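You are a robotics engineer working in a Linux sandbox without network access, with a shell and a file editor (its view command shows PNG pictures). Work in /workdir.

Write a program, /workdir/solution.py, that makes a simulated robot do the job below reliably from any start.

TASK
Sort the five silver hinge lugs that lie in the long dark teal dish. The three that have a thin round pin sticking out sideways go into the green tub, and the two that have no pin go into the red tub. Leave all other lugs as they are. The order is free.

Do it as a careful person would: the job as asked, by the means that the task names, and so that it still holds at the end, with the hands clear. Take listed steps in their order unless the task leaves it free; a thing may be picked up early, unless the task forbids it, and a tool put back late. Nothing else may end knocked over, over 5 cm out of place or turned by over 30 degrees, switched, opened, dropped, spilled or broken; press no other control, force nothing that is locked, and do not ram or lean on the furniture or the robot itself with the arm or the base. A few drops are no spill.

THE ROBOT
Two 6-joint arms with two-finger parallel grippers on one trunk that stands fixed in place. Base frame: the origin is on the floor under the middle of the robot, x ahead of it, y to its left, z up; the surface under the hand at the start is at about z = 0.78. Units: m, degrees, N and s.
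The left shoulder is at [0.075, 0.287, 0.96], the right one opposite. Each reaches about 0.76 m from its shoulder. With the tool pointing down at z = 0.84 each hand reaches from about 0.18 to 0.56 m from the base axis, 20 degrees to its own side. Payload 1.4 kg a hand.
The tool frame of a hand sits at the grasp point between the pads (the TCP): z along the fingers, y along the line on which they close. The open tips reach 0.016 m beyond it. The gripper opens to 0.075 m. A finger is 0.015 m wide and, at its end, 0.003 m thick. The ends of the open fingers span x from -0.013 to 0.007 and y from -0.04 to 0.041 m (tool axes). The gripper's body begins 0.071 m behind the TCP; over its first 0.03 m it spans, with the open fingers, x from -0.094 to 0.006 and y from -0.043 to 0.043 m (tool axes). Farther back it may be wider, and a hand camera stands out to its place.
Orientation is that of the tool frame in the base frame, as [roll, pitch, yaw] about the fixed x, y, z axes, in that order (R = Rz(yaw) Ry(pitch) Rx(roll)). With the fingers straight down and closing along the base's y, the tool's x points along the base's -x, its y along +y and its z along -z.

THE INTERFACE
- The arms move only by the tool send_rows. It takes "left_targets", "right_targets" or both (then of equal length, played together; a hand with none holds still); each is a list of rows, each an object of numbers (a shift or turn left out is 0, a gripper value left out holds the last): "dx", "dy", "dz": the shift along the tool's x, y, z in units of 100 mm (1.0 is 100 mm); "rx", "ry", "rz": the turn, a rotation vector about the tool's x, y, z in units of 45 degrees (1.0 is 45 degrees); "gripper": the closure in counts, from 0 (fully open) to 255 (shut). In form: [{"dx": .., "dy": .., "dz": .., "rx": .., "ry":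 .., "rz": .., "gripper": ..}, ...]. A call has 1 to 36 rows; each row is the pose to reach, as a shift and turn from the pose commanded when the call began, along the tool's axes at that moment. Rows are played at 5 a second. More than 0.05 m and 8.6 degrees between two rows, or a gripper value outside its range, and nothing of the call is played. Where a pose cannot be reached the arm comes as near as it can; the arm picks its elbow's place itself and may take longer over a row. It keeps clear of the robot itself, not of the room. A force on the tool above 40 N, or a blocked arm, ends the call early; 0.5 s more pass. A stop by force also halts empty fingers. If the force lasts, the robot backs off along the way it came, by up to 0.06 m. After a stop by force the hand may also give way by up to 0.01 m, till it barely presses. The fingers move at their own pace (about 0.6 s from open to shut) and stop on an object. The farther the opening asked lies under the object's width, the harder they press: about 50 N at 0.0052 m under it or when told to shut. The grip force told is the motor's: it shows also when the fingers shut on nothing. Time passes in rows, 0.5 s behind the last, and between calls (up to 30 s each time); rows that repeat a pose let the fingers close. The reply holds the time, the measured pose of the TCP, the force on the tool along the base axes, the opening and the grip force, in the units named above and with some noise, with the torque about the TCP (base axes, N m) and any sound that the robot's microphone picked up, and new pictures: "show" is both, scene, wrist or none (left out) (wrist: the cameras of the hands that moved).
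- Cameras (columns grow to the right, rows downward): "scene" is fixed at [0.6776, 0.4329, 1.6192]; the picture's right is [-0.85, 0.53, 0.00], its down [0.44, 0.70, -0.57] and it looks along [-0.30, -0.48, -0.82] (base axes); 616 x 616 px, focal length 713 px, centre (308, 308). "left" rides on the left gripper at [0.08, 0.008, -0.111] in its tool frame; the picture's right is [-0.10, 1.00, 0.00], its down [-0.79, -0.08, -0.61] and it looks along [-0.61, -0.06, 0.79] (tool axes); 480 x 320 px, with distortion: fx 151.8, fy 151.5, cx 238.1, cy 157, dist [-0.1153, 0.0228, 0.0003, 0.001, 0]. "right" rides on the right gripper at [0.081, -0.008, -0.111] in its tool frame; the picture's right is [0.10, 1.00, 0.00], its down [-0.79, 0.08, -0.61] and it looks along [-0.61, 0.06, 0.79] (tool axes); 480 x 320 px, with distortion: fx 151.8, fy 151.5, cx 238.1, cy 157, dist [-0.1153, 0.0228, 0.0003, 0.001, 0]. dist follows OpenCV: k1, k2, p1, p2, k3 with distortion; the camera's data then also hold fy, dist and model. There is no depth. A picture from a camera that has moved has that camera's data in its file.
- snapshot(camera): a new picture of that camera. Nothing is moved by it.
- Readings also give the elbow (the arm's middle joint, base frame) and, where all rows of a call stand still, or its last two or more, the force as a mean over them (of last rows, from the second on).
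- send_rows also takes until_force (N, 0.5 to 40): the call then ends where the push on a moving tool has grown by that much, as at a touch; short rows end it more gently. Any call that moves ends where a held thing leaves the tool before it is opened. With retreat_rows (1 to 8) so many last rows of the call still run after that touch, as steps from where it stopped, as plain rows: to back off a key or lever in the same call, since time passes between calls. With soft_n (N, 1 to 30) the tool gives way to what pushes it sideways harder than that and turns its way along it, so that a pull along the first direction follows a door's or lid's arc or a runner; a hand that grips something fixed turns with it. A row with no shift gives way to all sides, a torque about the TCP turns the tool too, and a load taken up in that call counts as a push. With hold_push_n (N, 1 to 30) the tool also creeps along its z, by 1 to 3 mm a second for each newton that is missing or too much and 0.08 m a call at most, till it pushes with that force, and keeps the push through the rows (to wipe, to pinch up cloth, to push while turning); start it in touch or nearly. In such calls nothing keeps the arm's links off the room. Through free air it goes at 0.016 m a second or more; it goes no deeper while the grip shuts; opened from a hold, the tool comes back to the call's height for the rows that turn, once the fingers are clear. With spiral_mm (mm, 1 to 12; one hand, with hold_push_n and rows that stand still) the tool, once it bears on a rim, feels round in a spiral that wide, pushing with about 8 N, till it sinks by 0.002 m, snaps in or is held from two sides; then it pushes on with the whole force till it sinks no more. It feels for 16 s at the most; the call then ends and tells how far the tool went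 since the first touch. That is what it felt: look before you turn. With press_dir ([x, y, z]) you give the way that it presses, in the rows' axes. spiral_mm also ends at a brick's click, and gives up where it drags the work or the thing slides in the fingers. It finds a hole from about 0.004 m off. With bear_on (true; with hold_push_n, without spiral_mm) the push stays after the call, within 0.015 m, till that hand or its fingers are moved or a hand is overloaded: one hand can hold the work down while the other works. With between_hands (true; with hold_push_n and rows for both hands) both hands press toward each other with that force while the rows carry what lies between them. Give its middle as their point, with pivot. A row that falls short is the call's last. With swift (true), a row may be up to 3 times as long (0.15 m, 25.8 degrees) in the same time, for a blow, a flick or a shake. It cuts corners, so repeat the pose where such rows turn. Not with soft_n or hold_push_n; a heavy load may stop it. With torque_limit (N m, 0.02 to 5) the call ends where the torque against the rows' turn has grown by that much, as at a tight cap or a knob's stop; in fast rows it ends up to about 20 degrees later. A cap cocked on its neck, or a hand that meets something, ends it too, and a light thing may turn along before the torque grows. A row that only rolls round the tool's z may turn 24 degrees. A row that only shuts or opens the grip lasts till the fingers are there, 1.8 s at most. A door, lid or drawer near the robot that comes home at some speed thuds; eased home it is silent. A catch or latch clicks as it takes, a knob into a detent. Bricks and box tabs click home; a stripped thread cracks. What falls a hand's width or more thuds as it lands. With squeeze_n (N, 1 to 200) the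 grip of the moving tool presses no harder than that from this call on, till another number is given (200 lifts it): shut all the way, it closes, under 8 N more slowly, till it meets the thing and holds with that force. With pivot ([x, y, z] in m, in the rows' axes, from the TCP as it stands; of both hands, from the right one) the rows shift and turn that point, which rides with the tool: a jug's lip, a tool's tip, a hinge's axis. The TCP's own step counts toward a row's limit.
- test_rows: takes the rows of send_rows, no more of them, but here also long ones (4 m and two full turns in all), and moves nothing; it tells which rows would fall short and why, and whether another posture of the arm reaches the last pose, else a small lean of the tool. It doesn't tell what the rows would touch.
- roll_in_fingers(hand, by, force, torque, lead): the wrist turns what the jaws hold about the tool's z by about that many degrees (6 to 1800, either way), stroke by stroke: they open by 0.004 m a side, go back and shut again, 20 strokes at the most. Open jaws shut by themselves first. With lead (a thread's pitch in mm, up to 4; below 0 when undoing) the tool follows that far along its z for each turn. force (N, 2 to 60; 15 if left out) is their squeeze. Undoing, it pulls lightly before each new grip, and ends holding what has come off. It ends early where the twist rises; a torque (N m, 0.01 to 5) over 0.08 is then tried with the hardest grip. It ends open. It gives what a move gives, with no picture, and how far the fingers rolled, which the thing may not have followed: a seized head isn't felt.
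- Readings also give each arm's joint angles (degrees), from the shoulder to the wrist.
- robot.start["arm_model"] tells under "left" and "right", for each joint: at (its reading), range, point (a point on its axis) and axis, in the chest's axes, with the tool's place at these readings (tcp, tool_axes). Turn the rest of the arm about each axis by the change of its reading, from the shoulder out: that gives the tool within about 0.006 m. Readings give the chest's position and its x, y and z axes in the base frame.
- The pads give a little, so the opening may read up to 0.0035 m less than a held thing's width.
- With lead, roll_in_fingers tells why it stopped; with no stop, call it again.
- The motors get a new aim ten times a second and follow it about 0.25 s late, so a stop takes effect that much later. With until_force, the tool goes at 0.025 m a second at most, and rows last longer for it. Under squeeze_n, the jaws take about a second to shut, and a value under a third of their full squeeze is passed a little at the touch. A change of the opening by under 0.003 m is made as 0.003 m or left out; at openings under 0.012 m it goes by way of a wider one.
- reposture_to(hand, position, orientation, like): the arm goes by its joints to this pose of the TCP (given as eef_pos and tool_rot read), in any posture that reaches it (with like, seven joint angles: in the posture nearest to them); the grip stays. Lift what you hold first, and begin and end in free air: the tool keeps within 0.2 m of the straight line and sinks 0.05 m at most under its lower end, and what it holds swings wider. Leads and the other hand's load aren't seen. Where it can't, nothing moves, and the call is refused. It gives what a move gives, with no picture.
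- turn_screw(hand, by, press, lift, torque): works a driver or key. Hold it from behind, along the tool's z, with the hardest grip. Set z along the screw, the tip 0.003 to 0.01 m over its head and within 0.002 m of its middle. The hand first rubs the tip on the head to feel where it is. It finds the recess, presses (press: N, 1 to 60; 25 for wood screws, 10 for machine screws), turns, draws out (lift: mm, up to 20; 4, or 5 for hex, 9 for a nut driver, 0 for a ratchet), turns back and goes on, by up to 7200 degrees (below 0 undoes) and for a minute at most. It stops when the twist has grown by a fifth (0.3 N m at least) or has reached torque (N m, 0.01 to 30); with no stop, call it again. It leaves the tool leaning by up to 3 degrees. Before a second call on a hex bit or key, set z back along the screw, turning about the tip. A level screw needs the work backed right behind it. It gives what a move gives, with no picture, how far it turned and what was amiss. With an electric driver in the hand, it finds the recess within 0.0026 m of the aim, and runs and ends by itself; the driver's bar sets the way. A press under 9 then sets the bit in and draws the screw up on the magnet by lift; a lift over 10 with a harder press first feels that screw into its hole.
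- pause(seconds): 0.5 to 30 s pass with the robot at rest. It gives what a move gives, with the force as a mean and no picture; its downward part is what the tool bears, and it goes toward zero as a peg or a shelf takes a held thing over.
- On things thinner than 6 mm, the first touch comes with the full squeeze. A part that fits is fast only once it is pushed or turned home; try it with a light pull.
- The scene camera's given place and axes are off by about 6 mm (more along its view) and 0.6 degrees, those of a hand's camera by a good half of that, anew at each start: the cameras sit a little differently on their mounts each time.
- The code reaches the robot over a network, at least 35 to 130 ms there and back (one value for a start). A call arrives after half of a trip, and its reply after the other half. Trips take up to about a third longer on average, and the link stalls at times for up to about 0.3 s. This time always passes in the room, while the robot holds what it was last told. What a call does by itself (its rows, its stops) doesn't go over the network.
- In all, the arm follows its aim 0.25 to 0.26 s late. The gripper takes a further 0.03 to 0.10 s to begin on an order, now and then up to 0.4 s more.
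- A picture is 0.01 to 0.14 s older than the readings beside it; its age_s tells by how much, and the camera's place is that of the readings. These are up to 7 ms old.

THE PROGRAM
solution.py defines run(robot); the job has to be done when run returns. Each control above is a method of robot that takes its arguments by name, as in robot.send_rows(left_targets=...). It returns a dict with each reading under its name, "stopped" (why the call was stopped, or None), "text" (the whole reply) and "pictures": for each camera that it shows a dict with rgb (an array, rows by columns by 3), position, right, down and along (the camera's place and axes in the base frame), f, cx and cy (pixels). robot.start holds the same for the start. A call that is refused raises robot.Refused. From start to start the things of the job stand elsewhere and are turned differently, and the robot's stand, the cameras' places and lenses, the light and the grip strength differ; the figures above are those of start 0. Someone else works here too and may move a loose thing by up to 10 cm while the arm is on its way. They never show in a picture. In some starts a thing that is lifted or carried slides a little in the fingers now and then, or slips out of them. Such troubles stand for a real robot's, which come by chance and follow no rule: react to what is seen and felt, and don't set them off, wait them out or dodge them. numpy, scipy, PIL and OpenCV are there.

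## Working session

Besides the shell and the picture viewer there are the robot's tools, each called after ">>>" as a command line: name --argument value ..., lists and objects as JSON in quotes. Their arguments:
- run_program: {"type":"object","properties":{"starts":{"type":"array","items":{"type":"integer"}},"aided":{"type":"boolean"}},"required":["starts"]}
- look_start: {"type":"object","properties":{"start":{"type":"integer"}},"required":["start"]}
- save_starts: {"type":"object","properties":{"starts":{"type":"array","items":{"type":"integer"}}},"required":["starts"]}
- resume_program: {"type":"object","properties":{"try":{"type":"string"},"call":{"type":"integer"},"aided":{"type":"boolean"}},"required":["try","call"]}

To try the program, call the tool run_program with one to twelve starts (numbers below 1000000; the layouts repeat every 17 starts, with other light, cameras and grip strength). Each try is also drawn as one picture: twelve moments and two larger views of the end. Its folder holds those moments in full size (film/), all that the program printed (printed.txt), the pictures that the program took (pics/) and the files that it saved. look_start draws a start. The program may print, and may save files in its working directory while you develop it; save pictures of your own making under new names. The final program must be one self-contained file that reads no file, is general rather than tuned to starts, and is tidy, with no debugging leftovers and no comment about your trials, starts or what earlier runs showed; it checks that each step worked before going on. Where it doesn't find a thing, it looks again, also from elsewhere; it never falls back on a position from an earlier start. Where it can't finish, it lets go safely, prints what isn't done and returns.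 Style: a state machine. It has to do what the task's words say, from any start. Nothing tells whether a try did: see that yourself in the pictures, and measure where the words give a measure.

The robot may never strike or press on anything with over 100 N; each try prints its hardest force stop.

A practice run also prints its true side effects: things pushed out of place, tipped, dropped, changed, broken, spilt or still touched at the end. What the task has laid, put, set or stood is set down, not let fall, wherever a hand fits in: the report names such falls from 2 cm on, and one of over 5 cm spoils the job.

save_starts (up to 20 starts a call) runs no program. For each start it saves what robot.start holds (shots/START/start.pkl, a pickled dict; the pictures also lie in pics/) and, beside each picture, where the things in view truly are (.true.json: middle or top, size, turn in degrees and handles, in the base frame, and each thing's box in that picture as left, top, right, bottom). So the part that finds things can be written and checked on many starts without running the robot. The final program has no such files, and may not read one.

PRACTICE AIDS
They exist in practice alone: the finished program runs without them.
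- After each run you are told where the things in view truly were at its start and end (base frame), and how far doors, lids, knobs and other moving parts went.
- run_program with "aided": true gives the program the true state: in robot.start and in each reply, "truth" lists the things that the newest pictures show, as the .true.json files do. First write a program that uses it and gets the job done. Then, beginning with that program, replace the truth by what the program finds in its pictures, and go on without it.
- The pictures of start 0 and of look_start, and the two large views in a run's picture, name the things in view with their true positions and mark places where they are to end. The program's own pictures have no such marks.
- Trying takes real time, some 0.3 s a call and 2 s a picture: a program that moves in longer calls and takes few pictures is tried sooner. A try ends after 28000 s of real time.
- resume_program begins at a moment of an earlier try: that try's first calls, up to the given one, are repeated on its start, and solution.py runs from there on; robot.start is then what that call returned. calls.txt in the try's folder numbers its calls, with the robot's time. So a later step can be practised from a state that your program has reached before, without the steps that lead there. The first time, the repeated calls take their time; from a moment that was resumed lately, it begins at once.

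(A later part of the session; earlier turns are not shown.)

```bash
cd /workdir && cat parts/f_machine.py
```

```text
# ------------------------------------------------------------------------------- the state machine

WANTED = {True: 3, False: 2}  # how many lugs have a pin, and how many have none
WORK_CENTRE, WORK_REACH = np.array([0.5, 0, TABLE_Z]), 0.36
STRAY = 0.11  # how far a lug may bounce or be moved
PATCH = 0.11  # the size of the patches in which the table is searched
MOST_SETBACKS = 20
MOST_STEPS = 300


class State(enum.Enum):
    FIND_VESSELS = enum.auto()
    SURVEY = enum.auto()
    CHOOSE = enum.auto()
    INSPECT = enum.auto()
    PLAN = enum.auto()
    APPROACH = enum.auto()
    GRASP = enum.auto()
    CARRY = enum.auto()
    SET_DOWN = enum.auto()
    VERIFY = enum.auto()
    SEARCH_TABLE = enum.auto()
    RECOVER = enum.auto()
    GIVE_UP = enum.auto()
    WITHDRAW = enum.auto()
    DONE = enum.auto()


WAY_OUT = {State.GIVE_UP: State.WITHDRAW, State.WITHDRAW: State.DONE}  # followed even after a setback


class Sorter:
    """Each state is the method of the same name; it returns the next state or raises a Setback."""

    def __init__(self, robot):
        self.robot = robot
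        self.hands = [Hand(robot, "left"), Hand(robot, "right")]
        self.hand = self.hands[0]  # the one at work; the other one is parked
        self.aligned = set()  # the hands whose error has been measured against the vessels
        self.vessels = self.dish, self.green, self.red = make_vessels()
        self.to_survey = [self.dish]  # vessels whose contents have to be looked at afresh
        self.lugs = []
        self.lug = self.target = self.grasping = self.placing = None
        self.failed_poses = []
        self.trail = []  # places where the dish has stood or one of its lugs has been carried
        self.mishap = WORK_CENTRE  # where to begin looking for a missing lug
        self.searched = []
        self.verified = False
        self.setbacks = 0

    def run(self):
        state, steps = State.FIND_VESSELS, 0
        while state is not State.DONE:
            steps += 1
            if state not in WAY_OUT and (self.setbacks >= MOST_SETBACKS or steps > MOST_STEPS):
                state = State.GIVE_UP
            try:
                state = getattr(self, state.name.lower())()
            except (Setback, self.robot.Refused) as setback:
                print(f"{state.name}: {setback}")
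                self.setbacks += 1
                state = WAY_OUT.get(state, State.RECOVER)
        self.report()

    # States

    def find_vessels(self):
        """Find the dish and the tubs or, with a lug in the hand, the vessel that it is to go into."""
        self.aligned.clear()
        missing = [self.target] if self.hand.holds else list(self.vessels)
        for view, doubt in self.overviews():
            for vessel in list(missing):
                seen = vessel.locate(view, WORK_CENTRE, WORK_REACH, doubt)
                if seen is not None:
                    self.relocate(vessel, vessel.grounded(seen, view.eye))
                    missing.remove(vessel)
            if not missing:
                self.trail += list(self.dish.ring(self.dish.foot, 0)[::8, :2])
                return State.CARRY if self.hand.holds else State.SURVEY
        raise Setback(f"the {missing[0].name} is not to be seen")

    def survey(self):
        while self.to_survey:
            vessel = self.to_survey[0]
            self.examine(vessel, vessel.ring(vessel.foot + 5 * MM, 10 * MM)[::6])
            self.to_survey.pop(0)
        return State.CHOOSE

    def choose(self):
        misplaced = [lug for lug in self.lugs if lug.vessel is not self.tub_for(lug)]
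        if not misplaced:
            return State.VERIFY
        self.lug = min(misplaced, key=lambda lug: (lug.failures, -lug.middle[1]))
        return State.INSPECT

    def inspect(self):
        """Make sure of the chosen lug's kind and pose from close by."""
        self.examine(self.lug.vessel, spots_round(self.lug.middle, 12 * MM))
        if self.lug not in self.lugs:
            raise Setback("the lug is no longer where it was")
        return State.CHOOSE if self.lug.vessel is self.tub_for(self.lug) else State.PLAN

    def plan(self):
        """Find a hand that can take the lug to its tub. Later, one that brings it nearer will do."""
        lug = self.lug
        for target in [self.tub_for(lug), self.dish] if lug.failures else [self.tub_for(lug)]:
            for hand in self.nearest_hands(target.middle):
                grasps = grasp_plans(lug, hand, self.obstacles(lug.vessel), self.failed_poses)
                for grasp in itertools.islice(grasps, 2):
                    if self.placing_for(grasp, target):
                        self.grasping, self.target = grasp, target
                        return State.APPROACH
        raise Setback("there is no way to take the lug")

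    def approach(self):
        plan, hand = self.grasping, self.use(self.grasping.hand)
        hand.travel(hand.above(plan.pose, TRAVEL_Z), WIDE_OPEN)
        self.check_lug(self.align(self.landmark(self.lug.middle)))
        hand.grip(plan.opening)
        return State.GRASP

    def grasp(self):
        plan, hand = self.grasping, self.hand
        self.verified, self.searched = False, []
        hand.descend(plan.pose)
        self.check_lug(self.realign(self.landmark(self.lug.middle)))
        hand.ease_down(plan.pose, 1.2 * MM)
        if np.linalg.norm(hand.way_down(plan.pose)) > 4 * MM:
            self.shun(plan.pose, "the fingers did not get down beside the lug")
        hand.grip(0)
        if not hand.holds:
            self.shun(plan.pose, "the fingers shut on nothing")
        return State.CARRY

    def carry(self):
        hand = self.hand
        hand.rise(TRAVEL_Z)
        self.check_hold()
        self.placing = self.placing_for(self.grasping, self.target)
        if self.placing is None:
            raise Setback(f"the {hand.side} hand cannot reach into the {self.target.name}")
        self.trail += list(np.linspace(hand.pose[:2, 3], self.placing.pose[:2, 3], 6))
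        hand.travel(hand.above(self.placing.pose, TRAVEL_Z))
        self.align(self.target)
        self.check_hold()
        return State.SET_DOWN

    def set_down(self):
        plan, hand = self.placing, self.hand
        hand.descend(plan.pose)
        self.realign(self.target)
        hand.ease_down(plan.pose, 3 * MM)
        if hand.way_down(plan.pose)[2] < -(10 + 6 * min(self.lug.failures, 3)) * MM:
            self.shun(plan.pose, f"the lug did not get down to the floor of the {self.target.name}")
        self.lug.pose, self.lug.vessel = hand.pose @ plan.held, self.target
        self.release()
        self.to_survey = [self.target]
        return State.SURVEY

    def verify(self):
        """Look into all vessels once more, and count."""
        if not self.verified:
            self.verified, self.to_survey = True, [self.green, self.dish, self.red]
            return State.SURVEY
        return State.WITHDRAW if len(self.lugs) >= sum(WANTED.values()) else State.SEARCH_TABLE

    def search_table(self):
        """Look for a missing lug on the next patch of the table."""
        spots = self.dish.middle + grid(*[np.arange(-4, 5) * PATCH] * 2, [0]) + (PATCH / 2, 0, 0)
        spots = [spot for spot in spots[self.near_trail(spots)]
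                 if all(np.linalg.norm(spot - other) > PATCH / 2 for other in self.searched)]
        if not spots:
            self.searched = []
            self.setbacks += MOST_SETBACKS // 2
            raise Setback("a lug shows neither in the vessels nor on the table")
        spot = min(spots, key=lambda spot: np.linalg.norm(spot - self.mishap))
        self.searched.append(spot)
        self.examine(None, spots_round(spot + UP * 6 * MM, PATCH / 2))
        return State.CHOOSE

    def recover(self):
        """Try again with a lug that is still held, later by putting it back; else look at everything anew."""
        hand = self.hand
        self.mishap = at_height(hand.pose, TABLE_Z)[:3, 3]
        if self.lug:
            self.lug.failures += 1
        hand.rise(TRAVEL_Z)
        if hand.holds:
            self.target = self.dish if self.lug.failures % 4 == 3 else self.tub_for(self.lug)
        else:
            self.to_survey = [self.green, self.red, self.dish]
        return State.FIND_VESSELS

    def give_up(self):
        """Lower a lug that is still held into the nearest vessel."""
        hand = self.hand
        if hand.holds:
            pose = frame(self.landmark(hand.pose[:3, 3]).middle + UP * 26 * MM, tool_turn(0, 24))
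            hand.rise(TRAVEL_Z)
            hand.travel(hand.above(pose, TRAVEL_Z))
            hand.descend(pose)
            hand.ease_down(pose, 3 * MM)
        return State.WITHDRAW

    def withdraw(self):
        if self.hand.holds:
            self.release()
        self.park(self.hand)
        return State.DONE

    def report(self):
        for tub, wanted in ((self.green, WANTED[True]), (self.red, WANTED[False])):
            right = sum(lug.vessel is tub is self.tub_for(lug) for lug in self.lugs)
            verdict = "Done" if right == wanted else "NOT DONE"
            print(f"{verdict}: {right} of {wanted} lugs seen in the {tub.name}.")
        for lug in self.lugs:
            if lug.vessel is not self.tub_for(lug):
                place = f"in the {lug.vessel.name}" if lug.vessel else "on the table"
                print(f"NOT DONE: a lug for the {self.tub_for(lug).name} was last seen {place}.")

    # What is where

    def tub_for(self, lug):
        return self.green if lug.shape.pinned else self.red

    def obstacles(self, within):
        return Obstacles(self.vessels, [lug for lug in self.lugs if lug is not self.lug], within)

    def placing_for(self, grasp, vessel):
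        aim = self.tub_for(self.lug).middle
        return placing_plan(grasp, self.lug.shape, self.obstacles(vessel), aim, self.failed_poses)

    def nearest_hands(self, point):
        return sorted(self.hands, key=lambda hand: np.linalg.norm(hand.shoulder - point))

    def landmark(self, point):
        return min(self.vessels, key=lambda vessel: vessel.beyond_edge(point))

    def near_trail(self, points):
        """Whether a lug from the dish could have got to these points. Lugs elsewhere are left alone."""
        return level_distance(points, self.trail) < STRAY

    def relocate(self, vessel, pose):
        for lug in self.lugs:
            if lug.vessel is vessel:
                lug.pose = pose @ np.linalg.inv(vessel.pose) @ lug.pose
        vessel.pose = pose

    def take_stock(self, expected, found):
        """Replace the expected lugs by those found, keeping what is known of each."""
        def distance(pair):
            return np.linalg.norm(pair[0].middle - pair[1].middle)

        for lug in found:
            if lug.vessel is not self.dish:
                lug.pin_evidence /= 4  # pins show well only against the dark dish
        unseen, new = list(self.lugs), list(found)
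        for known, lug in sorted(itertools.product(self.lugs, found), key=distance):
            if known in unseen and lug in new and distance((known, lug)) < 15 * MM:
                known.pose, known.vessel = lug.pose, lug.vessel
                known.pin_evidence += lug.pin_evidence
                unseen.remove(known)
                new.remove(lug)
        self.lugs = [lug for lug in self.lugs if not (lug in expected and lug in unseen)] + new
        self.settle_kinds()

    def settle_kinds(self):
        """Give each lug its kind, the surest first. The least sure get what is left of the known numbers."""
        left = dict(WANTED)
        for lug in sorted(self.lugs, key=lambda lug: -abs(lug.pin_evidence)):
            pinned = bool(lug.pin_evidence > 0)
            if left[pinned] <= 0 < left[not pinned]:
                pinned = not pinned
            left[pinned] -= 1
            lug.shape = SHAPES[pinned]

    # Looking

    def scene_view(self):
        picture = self.robot.snapshot(camera="scene")["pictures"]["scene"]
        return View(picture, camera_pose(picture))

    def overviews(self):
        """Views of the whole workplace in turn: with the arms here or there, then from the hands."""
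        if self.hand.holds:
            hands = [self.hand]
            yield self.scene_view(), DOUBT_IN_SCENE
            yield self.hand.look(), DOUBT_ON_ARRIVAL
        else:
            hands = sorted(self.hands, key=lambda hand: hand is not self.hand)
            for hand in hands:
                hand.travel(hand.home, WIDE_OPEN)
            first = self.scene_view()
            for hand in hands:
                self.park(hand)
            yield first, DOUBT_IN_SCENE
            yield self.scene_view(), DOUBT_IN_SCENE
        for hand, share in itertools.product(hands, (0.2, 0.8)):
            place = (hand.shoulder[0] + 0.34, share * hand.shoulder[1], TABLE_Z + 0.17)
            self.use(hand).travel(frame(place, tool_turn(0, 15)))
            yield hand.look(), DOUBT_ON_ARRIVAL

    def examine(self, vessel, spots):
        """Look at spots in a vessel, or on the table, from several sides and note the lugs that show."""
        middle = spots.mean(0)
        landmark, hand = vessel or self.landmark(middle), self.use(self.nearest_hands(middle)[0])
        views = []
        poses = viewing_poses(hand, spots, landmark, self.obstacles(vessel))
        for pose in itertools.islice(poses, 3 if self.setbacks else 2):
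            hand.travel(pose, WIDE_OPEN)
            views.append(self.align(landmark))
        if not views:
            raise Setback(f"the {hand.side} hand cannot get a view of {middle[:2].round(3)}")
        chart = self.chart(vessel, views, middle)
        plane = chart.plane
        region = vessel.beyond_edge(plane) < -vessel.foot / 2 if vessel else self.near_trail(plane)
        found = chart.lugs(region & (level_distance(plane, spots) < 55 * MM))
        expected = [lug for lug in self.lugs
                    if lug.vessel is vessel and level_distance(lug.middle, spots) < 45 * MM]
        self.take_stock(expected, found)

    def chart(self, vessel, views, middle):
        return vessel_map(vessel, views) if vessel else table_map(self.vessels, views, middle, PATCH)

    def align(self, vessel):
        """Take a picture with the hand, and correct the hand's pose by where the rim shows in it."""
        hand = self.hand
        if hand.opening > 0.9 * WIDE_OPEN and not hand.calibrated:
            hand.calibrate()
        view = hand.look()
        seen = vessel.locate(view, vessel.middle, 0.13, DOUBT_ON_ARRIVAL)
        if seen is None:
            raise Setback(f"the rim of the {vessel.name} does not show")
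        change = step_between(vessel.pose, seen) / (1 if hand in self.aligned else 2)
        if np.linalg.norm(change[:2]) > 30 * MM or abs(change[5]) > np.radians(8):
            raise Setback(f"the {vessel.name} is no longer where it was")
        hand.correct(view, vessel.pose, seen)
        self.aligned.add(hand)
        return view

    def realign(self, vessel):
        """Do the same after a short move, where little can have changed and less of the rim may show."""
        view = self.hand.look()
        share, seen = vessel.fit(view, vessel.pose, DOUBT_ON_THE_SPOT)
        if share < LEAST_RIM_SHARE / 2 or np.linalg.norm(seen[:3, 3] - vessel.middle) > 28 * MM:
            raise Setback(f"the rim of the {vessel.name} does not show where it was")
        if share > LEAST_RIM_SHARE:
            self.hand.correct(view, vessel.pose, seen)
        return view

    def check_lug(self, view):
        if self.chart(self.lug.vessel, [view], self.lug.middle).lacks(self.lug):
            raise Setback("the lug is no longer where it was")

    # Moving

    def park(self, hand):
        hand.rise(TRAVEL_Z)
        place = (hand.shoulder[0] + 0.24, 1.1 * hand.shoulder[1], TABLE_Z + 0.2)
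        hand.travel(frame(place, tool_turn(0, 10)), WIDE_OPEN)

    def use(self, hand):
        if hand is not self.hand:
            self.park(self.hand)
            self.hand = hand
        return hand

    def check_hold(self):
        if not self.hand.holds:
            raise Setback("the lug is no longer between the fingers")

    def shun(self, pose, reason):
        self.failed_poses.append(pose)
        raise Setback(reason)

    def release(self):
        self.hand.grip(self.hand.opening + 2 * RELEASE_GAP)
        self.hand.rise(TRAVEL_Z)


def run(robot):
    Sorter(robot).run()
```

```bash
cd /workdir && cat dev/pm.py && ls runs/015_start100 runs/015_start100/pics | tail -40 && cat runs/015_start100/printed.txt && cat dev/tpl.py
```

```text
from sv import *
ims=[]
for c in sys.argv[2:]:
    f=glob.glob(f'/workdir/runs/{sys.argv[1]}/pics/{int(c):03d}_*.png')[0]; im=cv2.imread(f)[...,::-1]
    ims.append(label(cv2.resize(im[10:190,140:340],None,fx=1.8,fy=1.8,interpolation=cv2.INTER_CUBIC),f.split('/')[-1]))
montage(ims,4)
141_right.json
141_right.png
145_right.json
145_right.png
156_right.json
156_right.png
159_right.json
159_right.png
170_right.json
170_right.png
172_right.json
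172_right.png
175_right.json
175_right.png
177_right.json
177_right.png
181_left.json
181_left.png
185_left.json
185_left.png
197_left.json
197_left.png
200_left.json
200_left.png
208_left.json
208_left.png
210_left.json
210_left.png
213_left.json
213_left.png
215_left.json
215_left.png
217_left.json
217_left.png
220_left.json
220_left.png
223_right.json
223_right.png
225_right.json
225_right.png
Done: 3 of 3 lugs seen in the green tub.
Done: 2 of 2 lugs seen in the red tub.
import sys; sys.path.insert(0,'dev')
from tp import *
for i in map(int,sys.argv[1:]):
    S=world(i); out=[]
    for l in S.lugs:
        S.lug=l; h=S.hands[not l.shape.pinned]; tub=S.tub_for(l); g=next(grasp_plans(l,h,S.obstacles(S.dish),[])); p=S.placing_for(g,tub); ob=S.obstacles(tub); l.pose=p.pose@p.held; l.vessel=tub
        out.append('%s w%2.0f a%2.0f l%2.0f t%2.0f y%4.0f'%(tub.name[0],ob.from_walls(from_frame(p.pose,hand_points(p.opening)))*1e3,ob.from_lugs(l.points,.03)*1e3,h.leeway(p.pose),np.degrees(np.arccos(min(1,l.pose[2,2]))),ang(p.pose)[2]))
    print('%2d'%i,' | '.join(out),flush=True)
```

```bash
cd /workdir && cat parts/a_geometry.py parts/b_vessel.py
```

```text
"""Sort the hinge lugs in the teal dish: with a pin to the green tub, without to the red one.

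The arms' readings are too coarse for parts this small, so every fine move is aimed by the hand's
own camera. The outline of the fingers tells where that camera sits on the hand, and the rim of a
vessel tells where it is in the room. The lugs are found by fitting a drawing of one to the pictures.

Lengths are in metres and poses are 4 x 4 matrices, in the base frame unless said otherwise.
"""
import copy
import enum
import functools
import itertools
from dataclasses import dataclass, replace

import cv2
import numpy as np
from scipy import ndimage
from scipy.spatial import ConvexHull, cKDTree
from scipy.spatial.transform import Rotation, Slerp

MM = 0.001
TABLE_Z = 0.78
UP = np.array([0.0, 0.0, 1.0])
FINGERS_DOWN = np.diag([-1.0, 1.0, -1.0])


# ---------------------------------------------------------------------------------------- geometry

def turn(axes, degrees):
    return Rotation.from_euler(axes, degrees, degrees=True).as_matrix()


def turn_by(vector):
    return cv2.Rodrigues(np.asarray(vector, float))[0]


def turn_vector(rotation):
    return Rotation.from_matrix(rotation).as_rotvec()


def frame(position=(0, 0, 0), rotation=np.eye(3)):
    pose = np.eye(4)
    pose[:3, :3], pose[:3, 3] = rotation, position
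    return pose


def from_frame(pose, points):
    return np.asarray(points) @ pose[:3, :3].T + pose[:3, 3]


def into_frame(pose, points):
    return (np.asarray(points) - pose[:3, 3]) @ pose[:3, :3]


def shifted(pose, shift):
    return frame(pose[:3, 3] + shift, pose[:3, :3])


def at_height(pose, z):
    return shifted(pose, UP * (z - pose[2, 3]))


def nudged(pose, step, pivot=None):
    """The pose turned by the vector step[3:], about itself or a pivot, and then shifted by step[:3]."""
    rotation, pivot = turn_by(step[3:]), pose[:3, 3] if pivot is None else pivot
    return frame(pivot - rotation @ pivot + step[:3], rotation) @ pose


def step_between(start, end):
    return np.append(end[:3, 3] - start[:3, 3], turn_vector(end[:3, :3] @ start[:3, :3].T))


def heading(vector):
    return np.degrees(np.arctan2(vector[1], vector[0]))


def unit(vectors):
    return vectors / np.maximum(np.linalg.norm(vectors, axis=-1, keepdims=True), 1e-12)


def grid(*axes):
    return np.stack(np.meshgrid(*axes, indexing="ij"), -1).reshape(-1, len(axes))


def level_distance(points, others):
    """How far each point is from the nearest of the others, seen from above."""
    return cKDTree(np.asarray(others)[:, :2]).query(points[..., :2])[0]


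def wrapped(degrees):
    return (degrees + 180) % 360 - 180


def best_first(marked, keep_marks=False):
    """The things of (mark, thing) pairs, by falling mark."""
    pairs = sorted(marked, key=lambda pair: -pair[0])
    return pairs if keep_marks else [thing for _, thing in pairs]


def fit_to_profiles(shifts, offsets, strength, start, doubt):
    """Values, each within about its doubt of zero, that shift the points of a curve onto an edge.

    Each point has a profile of the edge's strength at the offsets. Small random groups of points
    propose values, and the best proposal is polished. Also tells which points lie on their peaks.
    """
    slopes = np.array([shifts(start + e) for e in np.diag(doubt / 1000)]).T * 1000
    peaks = offsets[strength.argmax(1)]

    def solve(weights):
        weighted = slopes.T * weights[..., None, :]
        pull = weighted @ peaks - start / doubt
        return np.linalg.solve(weighted @ slopes + np.eye(len(doubt)), pull[..., None])[..., 0]

    groups = np.random.default_rng(0).random((300, len(peaks))) < 9 / len(peaks)
    proposals = np.vstack([0 * start, solve(4 * groups)])
    support = sum(np.interp(shift, offsets, profile, 0, 0) / (profile.max() + 1)
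                  for shift, profile in zip(slopes @ proposals.T, strength))
    change = proposals[np.argmax(support - ((start / doubt + proposals) ** 2).sum(1))]
    for _ in range(5):
        change = solve(1 / (0.5 + (slopes @ change - peaks) ** 2) ** 1.5)
    return start + change * doubt, np.abs(slopes @ change - peaks) < 1


# ---------------------------------------------------------------------------------------- pictures

def camera_pose(picture):
    axes = np.array([picture["right"], picture["down"], picture["along"]]).T
    return frame(picture["position"], Rotation.from_matrix(axes).as_matrix())


def sample(image, pixels, method=cv2.INTER_LINEAR):
    """The image's values at a two-dimensional array of (column, row) places."""
    return cv2.remap(image, pixels.astype(np.float32), None, method)


def correlate(image, template):
    return cv2.matchTemplate(image, template, cv2.TM_CCORR)


class View:
    """A picture together with the pose of the camera that took it."""

    def __init__(self, picture, pose):
        self.rgb = np.asarray(picture["rgb"], np.float32)
        self.pose = pose
        self.focal = np.array([picture["f"], picture.get("fy", picture["f"])])
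        self.centre = np.array([picture["cx"], picture["cy"]]) - 0.5
        self.distortion = np.asarray(picture.get("dist", np.zeros(5)), float)
        self.clear = np.ones(self.rgb.shape[:2], bool)  # False where the hand is in the way

    @property
    def eye(self):
        return self.pose[:3, 3]

    def project(self, points, pose=None):
        local = into_frame(self.pose if pose is None else pose, points)
        depth = np.maximum(local[..., 2], MM)
        x, y = (np.clip(local[..., k] / depth, -5, 5) for k in (0, 1))
        k1, k2, p1, p2, k3 = self.distortion
        r2 = x * x + y * y
        radial = 1 + r2 * (k1 + r2 * (k2 + r2 * k3))
        bent = [x * radial + 2 * p1 * x * y + p2 * (r2 + 2 * x * x),
                y * radial + 2 * p2 * x * y + p1 * (r2 + 2 * y * y)]
        return np.stack(bent, -1) * self.focal + self.centre

    def across(self, points, tangents, outward):
        """Unit vectors in the picture that lead square out of a curve, and the pixels to a metre that way."""
        pixels = self.project(points)
        along, out = ((self.project(points + 1e-4 * way) - pixels) / 1e-4 for way in (tangents, outward))
        across = unit(along)[:, ::-1] * (1, -1)
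        scale = (across * out).sum(1)
        return across * np.sign(scale)[:, None], np.abs(scale)

    def brightening(self, pixels, across, offsets):
        """The step in colour at offsets across a curve; it is negative where it gets darker."""
        probes = pixels[:, None] + offsets[:, None] * across[:, None]
        forth, along = 0.7 * across[:, None], across[:, None, ::-1] * (1, -1)
        change = np.mean([sample(self.rgb, probes + s * along + forth, cv2.INTER_CUBIC)
                          - sample(self.rgb, probes + s * along - forth, cv2.INTER_CUBIC)
                          for s in (-1.5, -0.5, 0.5, 1.5)], 0)
        return np.linalg.norm(change, axis=2) * np.sign(change.sum(2))

    def covered_by(self, points):
        """A mask of the pixels within the convex outline of the points."""
        mask = np.zeros(self.clear.shape, np.uint8)
        cv2.fillConvexPoly(mask, cv2.convexHull(np.rint(self.project(points)).astype(np.int32)), 1)
        return mask > 0

    def shows(self, points, mask=None):
        mask = self.clear if mask is None else mask
        return sample(mask.astype(np.float32), self.project(points)[None])[0] > 0.99


def level_plane(centre, reach, z, step):
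    """A square array of points round the centre, at height z."""
    offsets = np.arange(-round(reach / step), round(reach / step) + 1) * step
    return grid(centre[0] + offsets, centre[1] + offsets, [z]).reshape(len(offsets), -1, 3)


# ----------------------------------------------------------------------------------------- vessels

# How far a vessel may show from where it is expected, as a shift and a turn in radians:
DOUBT_IN_SCENE = np.array([0.03, 0.03, 0.03, 0.01, 0.01, 0.17])
DOUBT_ON_ARRIVAL = np.array([0.03, 0.03, 0.02, 0.06, 0.06, 0.17])
DOUBT_ON_THE_SPOT = np.array([0.004, 0.004, 0.004, 0.015, 0.015, 0.02])
LEAST_RIM_SHARE = 0.72


@dataclass(eq=False)
class Vessel:
    """An open container with a flat, rounded rectangular rim. Its x axis runs along its length."""
    name: str
    length: float
    width: float
    height: float
    corner: float  # the radius of its outline's corners
    lip: float  # how far within that outline the top of the rim begins,
    mouth: float  # where it ends,
    foot: float  # and where the floor begins
    channel: int | None  # the colour channel that stands out in it, if any
    pose: np.ndarray | None = None

    floor = TABLE_Z + 4 * MM

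    @property
    def middle(self):
        return self.pose[:3, 3]

    def outline(self, inset, height, count=96):
        """Evenly spaced points and outward normals of a level ring, in the vessel's own frame."""
        angles = np.radians((np.arange(4)[:, None] * 90 + np.linspace(0.01, 89.99, 16)).ravel())
        angles = np.append(angles, angles[0])
        normals = np.column_stack([np.cos(angles), np.sin(angles), 0 * angles])
        straight = np.array([self.length / 2 - self.corner, self.width / 2 - self.corner, 0])
        points = np.sign(normals) * straight + normals * (self.corner - inset) + UP * height
        way = np.append(0, np.cumsum(np.linalg.norm(np.diff(points, axis=0), axis=1)))
        marks = np.linspace(0, way[-1], count, endpoint=False)
        both = np.column_stack([np.interp(marks, way, c) for c in np.hstack([points, normals]).T])
        return both[:, :3], both[:, 3:]

    def ring(self, inset, height):
        return from_frame(self.pose, self.outline(inset, height)[0])

    def beyond_edge(self, points):
        """How far points lie outside the vessel's outline, seen from above; negative within it."""
        size = np.array([self.length, self.width])
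        q = np.abs(into_frame(self.pose, points)[..., :2]) - size / 2 + self.corner
        return np.linalg.norm(np.maximum(q, 0), axis=-1) + np.minimum(q.max(-1), 0) - self.corner

    def clearance(self, points, hollow):
        """The distance of points from the vessel as a solid or, if hollow, from the inside of its wall."""
        aside, z = self.beyond_edge(points), points[..., 2]
        top = TABLE_Z + self.height
        if hollow:
            slope = (self.foot - self.mouth) / (top - self.floor)
            aside = (slope * (z - self.floor) - self.foot - aside) / np.hypot(1, slope)
        return np.maximum(aside, z - top)

    def has_colour(self, view):
        """An image that is 1 where the colour could be that of this vessel's rim."""
        rgb = cv2.GaussianBlur(view.rgb, (0, 0), 0.7)
        share = rgb / (rgb.sum(2, keepdims=True) + 1)
        lead = [share[..., k] - np.delete(share, k, 2).max(2) for k in (0, 1)]
        suits = np.maximum(*lead) < 0.12 if self.channel is None else lead[self.channel] > 0.05
        return (suits & view.clear).astype(np.float32)

    def search(self, view, centre, reach):
        """Poses within reach of the centre at which much of the rim shows, the likeliest first."""
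        step, directions = 2 * MM, 12
        margin = round((np.hypot(self.length, self.width) / 2) / step)
        plane = level_plane(centre, reach + margin * step, TABLE_Z + self.height, step)
        pixels = view.project(plane)
        image = cv2.GaussianBlur(sample(np.log(view.rgb + 20).mean(2), pixels), (0, 0), 0.5)
        suits = sample(self.has_colour(view), pixels) > 0.5
        lines = []
        for angle in np.arange(directions) * np.pi / directions:
            aside = np.array([np.sin(angle), np.cos(angle)]) * (self.mouth - self.lip + 2 * MM) / step
            flanks = [cv2.warpAffine(image, np.column_stack([np.eye(2), s * aside]), image.shape)
                      for s in (-1, 1)]
            line = np.clip((image - np.maximum(*flanks) - 0.02) / 0.08, 0, 1) * suits
            lines.append(cv2.GaussianBlur(cv2.dilate(line, np.ones((3, 3))), (0, 0), 0.8))
        points, normals = self.outline((self.lip + self.mouth) / 2, 0, 48)
        size = len(plane) - 2 * margin
        known_yaw = 0 if self.pose is None else heading(self.pose[:3, 0])
        found = []
        for yaw in known_yaw + np.arange(-90, 90, 3):
            rotation = turn("z", yaw)
            cells = np.rint(points @ rotation.T / step).astype(int) + margin
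            bins = np.rint(heading(rotation @ normals.T) * directions / 180).astype(int) % directions
            score = sum(lines[k][i:i + size, j:j + size] for (i, j, _), k in zip(cells, bins))
            i, j = np.unravel_index(score.argmax(), score.shape)
            found.append((score.max(), frame(plane[i + margin, j + margin] - UP * self.height, rotation)))
        sectors = [best_first(found[k:k + 10], keep_marks=True)[0] for k in range(0, len(found), 10)]
        return best_first(sectors)

    def fit(self, view, guess, doubt):
        """Refine a pose in all six degrees of freedom. Gives the share of the rim that fits, and the pose."""
        suits = self.has_colour(view)
        points, normals = self.outline((self.lip + self.mouth) / 2, self.height, 144)
        pivot = guess[:3, 3] + UP * self.height
        step, share = np.zeros(6), 0.0
        for reach in (20, 14, 10, 7, 4, 4):
            pose = nudged(guess, step, pivot)
            visible = view.shows(from_frame(pose, points))
            if visible.mean() < 0.2:
                return 0.0, guess
            ring, outward = from_frame(pose, points[visible]), normals[visible] @ pose[:3, :3].T
            pixels = view.project(ring)
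            across, scale = view.across(ring, np.cross(UP, outward), outward)
            half = across * np.hypot(scale * (self.mouth - self.lip) / 2, 0.8)[:, None]
            offsets = np.arange(-reach, reach + 0.1, 0.2)
            outer = -view.brightening(pixels + half, across, offsets)
            inner = view.brightening(pixels - half, across, offsets)
            # The rim is brighter than what lies outside it, and mostly than what lies inside it, too.
            inner = np.clip(inner, 0, 30) + np.clip(-inner, 0, 3)
            strength = np.sqrt(np.clip(outer, 0, 30)) * (np.sqrt(inner) + 1)
            strength *= sample(suits, pixels[:, None] + offsets[:, None] * across[:, None])

            def shifts(trial):
                moved = from_frame(nudged(guess, trial, pivot), points[visible])
                return ((view.project(moved) - pixels) * across).sum(1)

            step, agree = fit_to_profiles(shifts, offsets, strength, step, doubt)
            share = (agree & (strength.max(1) > 4)).sum() / max(visible.sum(), 0.45 * len(points))
        return share, nudged(guess, step, pivot)

    def locate(self, view, centre, reach, doubt):
        """The pose in which the vessel shows within reach of the centre, or None."""
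        def guesses():
            if self.pose is not None:
                yield self.pose
            yield from self.search(view, centre, reach)

        fits = [(LEAST_RIM_SHARE, None)]
        for guess in guesses():
            fits.append(self.fit(view, guess, doubt))
            if fits[-1][0] > 0.92:
                break
        return best_first(fits)[0]

    def grounded(self, seen, eye):
        """The pose on the table that looks the same from the eye as a pose that was seen."""
        ray = from_frame(seen, UP * self.height) - eye
        top = eye + ray * (TABLE_Z + self.height - eye[2]) / ray[2]
        return frame(top - UP * self.height, turn("z", heading(seen[:3, 0])))


def make_vessels():
    tub = dict(length=0.164, width=0.124, height=0.055, corner=0.0275, lip=0.0015, mouth=0.0075, foot=0.0205)
    dish = dict(length=0.25, width=0.085, height=0.045, corner=0.04, lip=0.002, mouth=0.0058, foot=0.018)
    return (Vessel("teal dish", channel=None, **dish), Vessel("green tub", channel=1, **tub),
            Vessel("red tub", channel=0, **tub))
```

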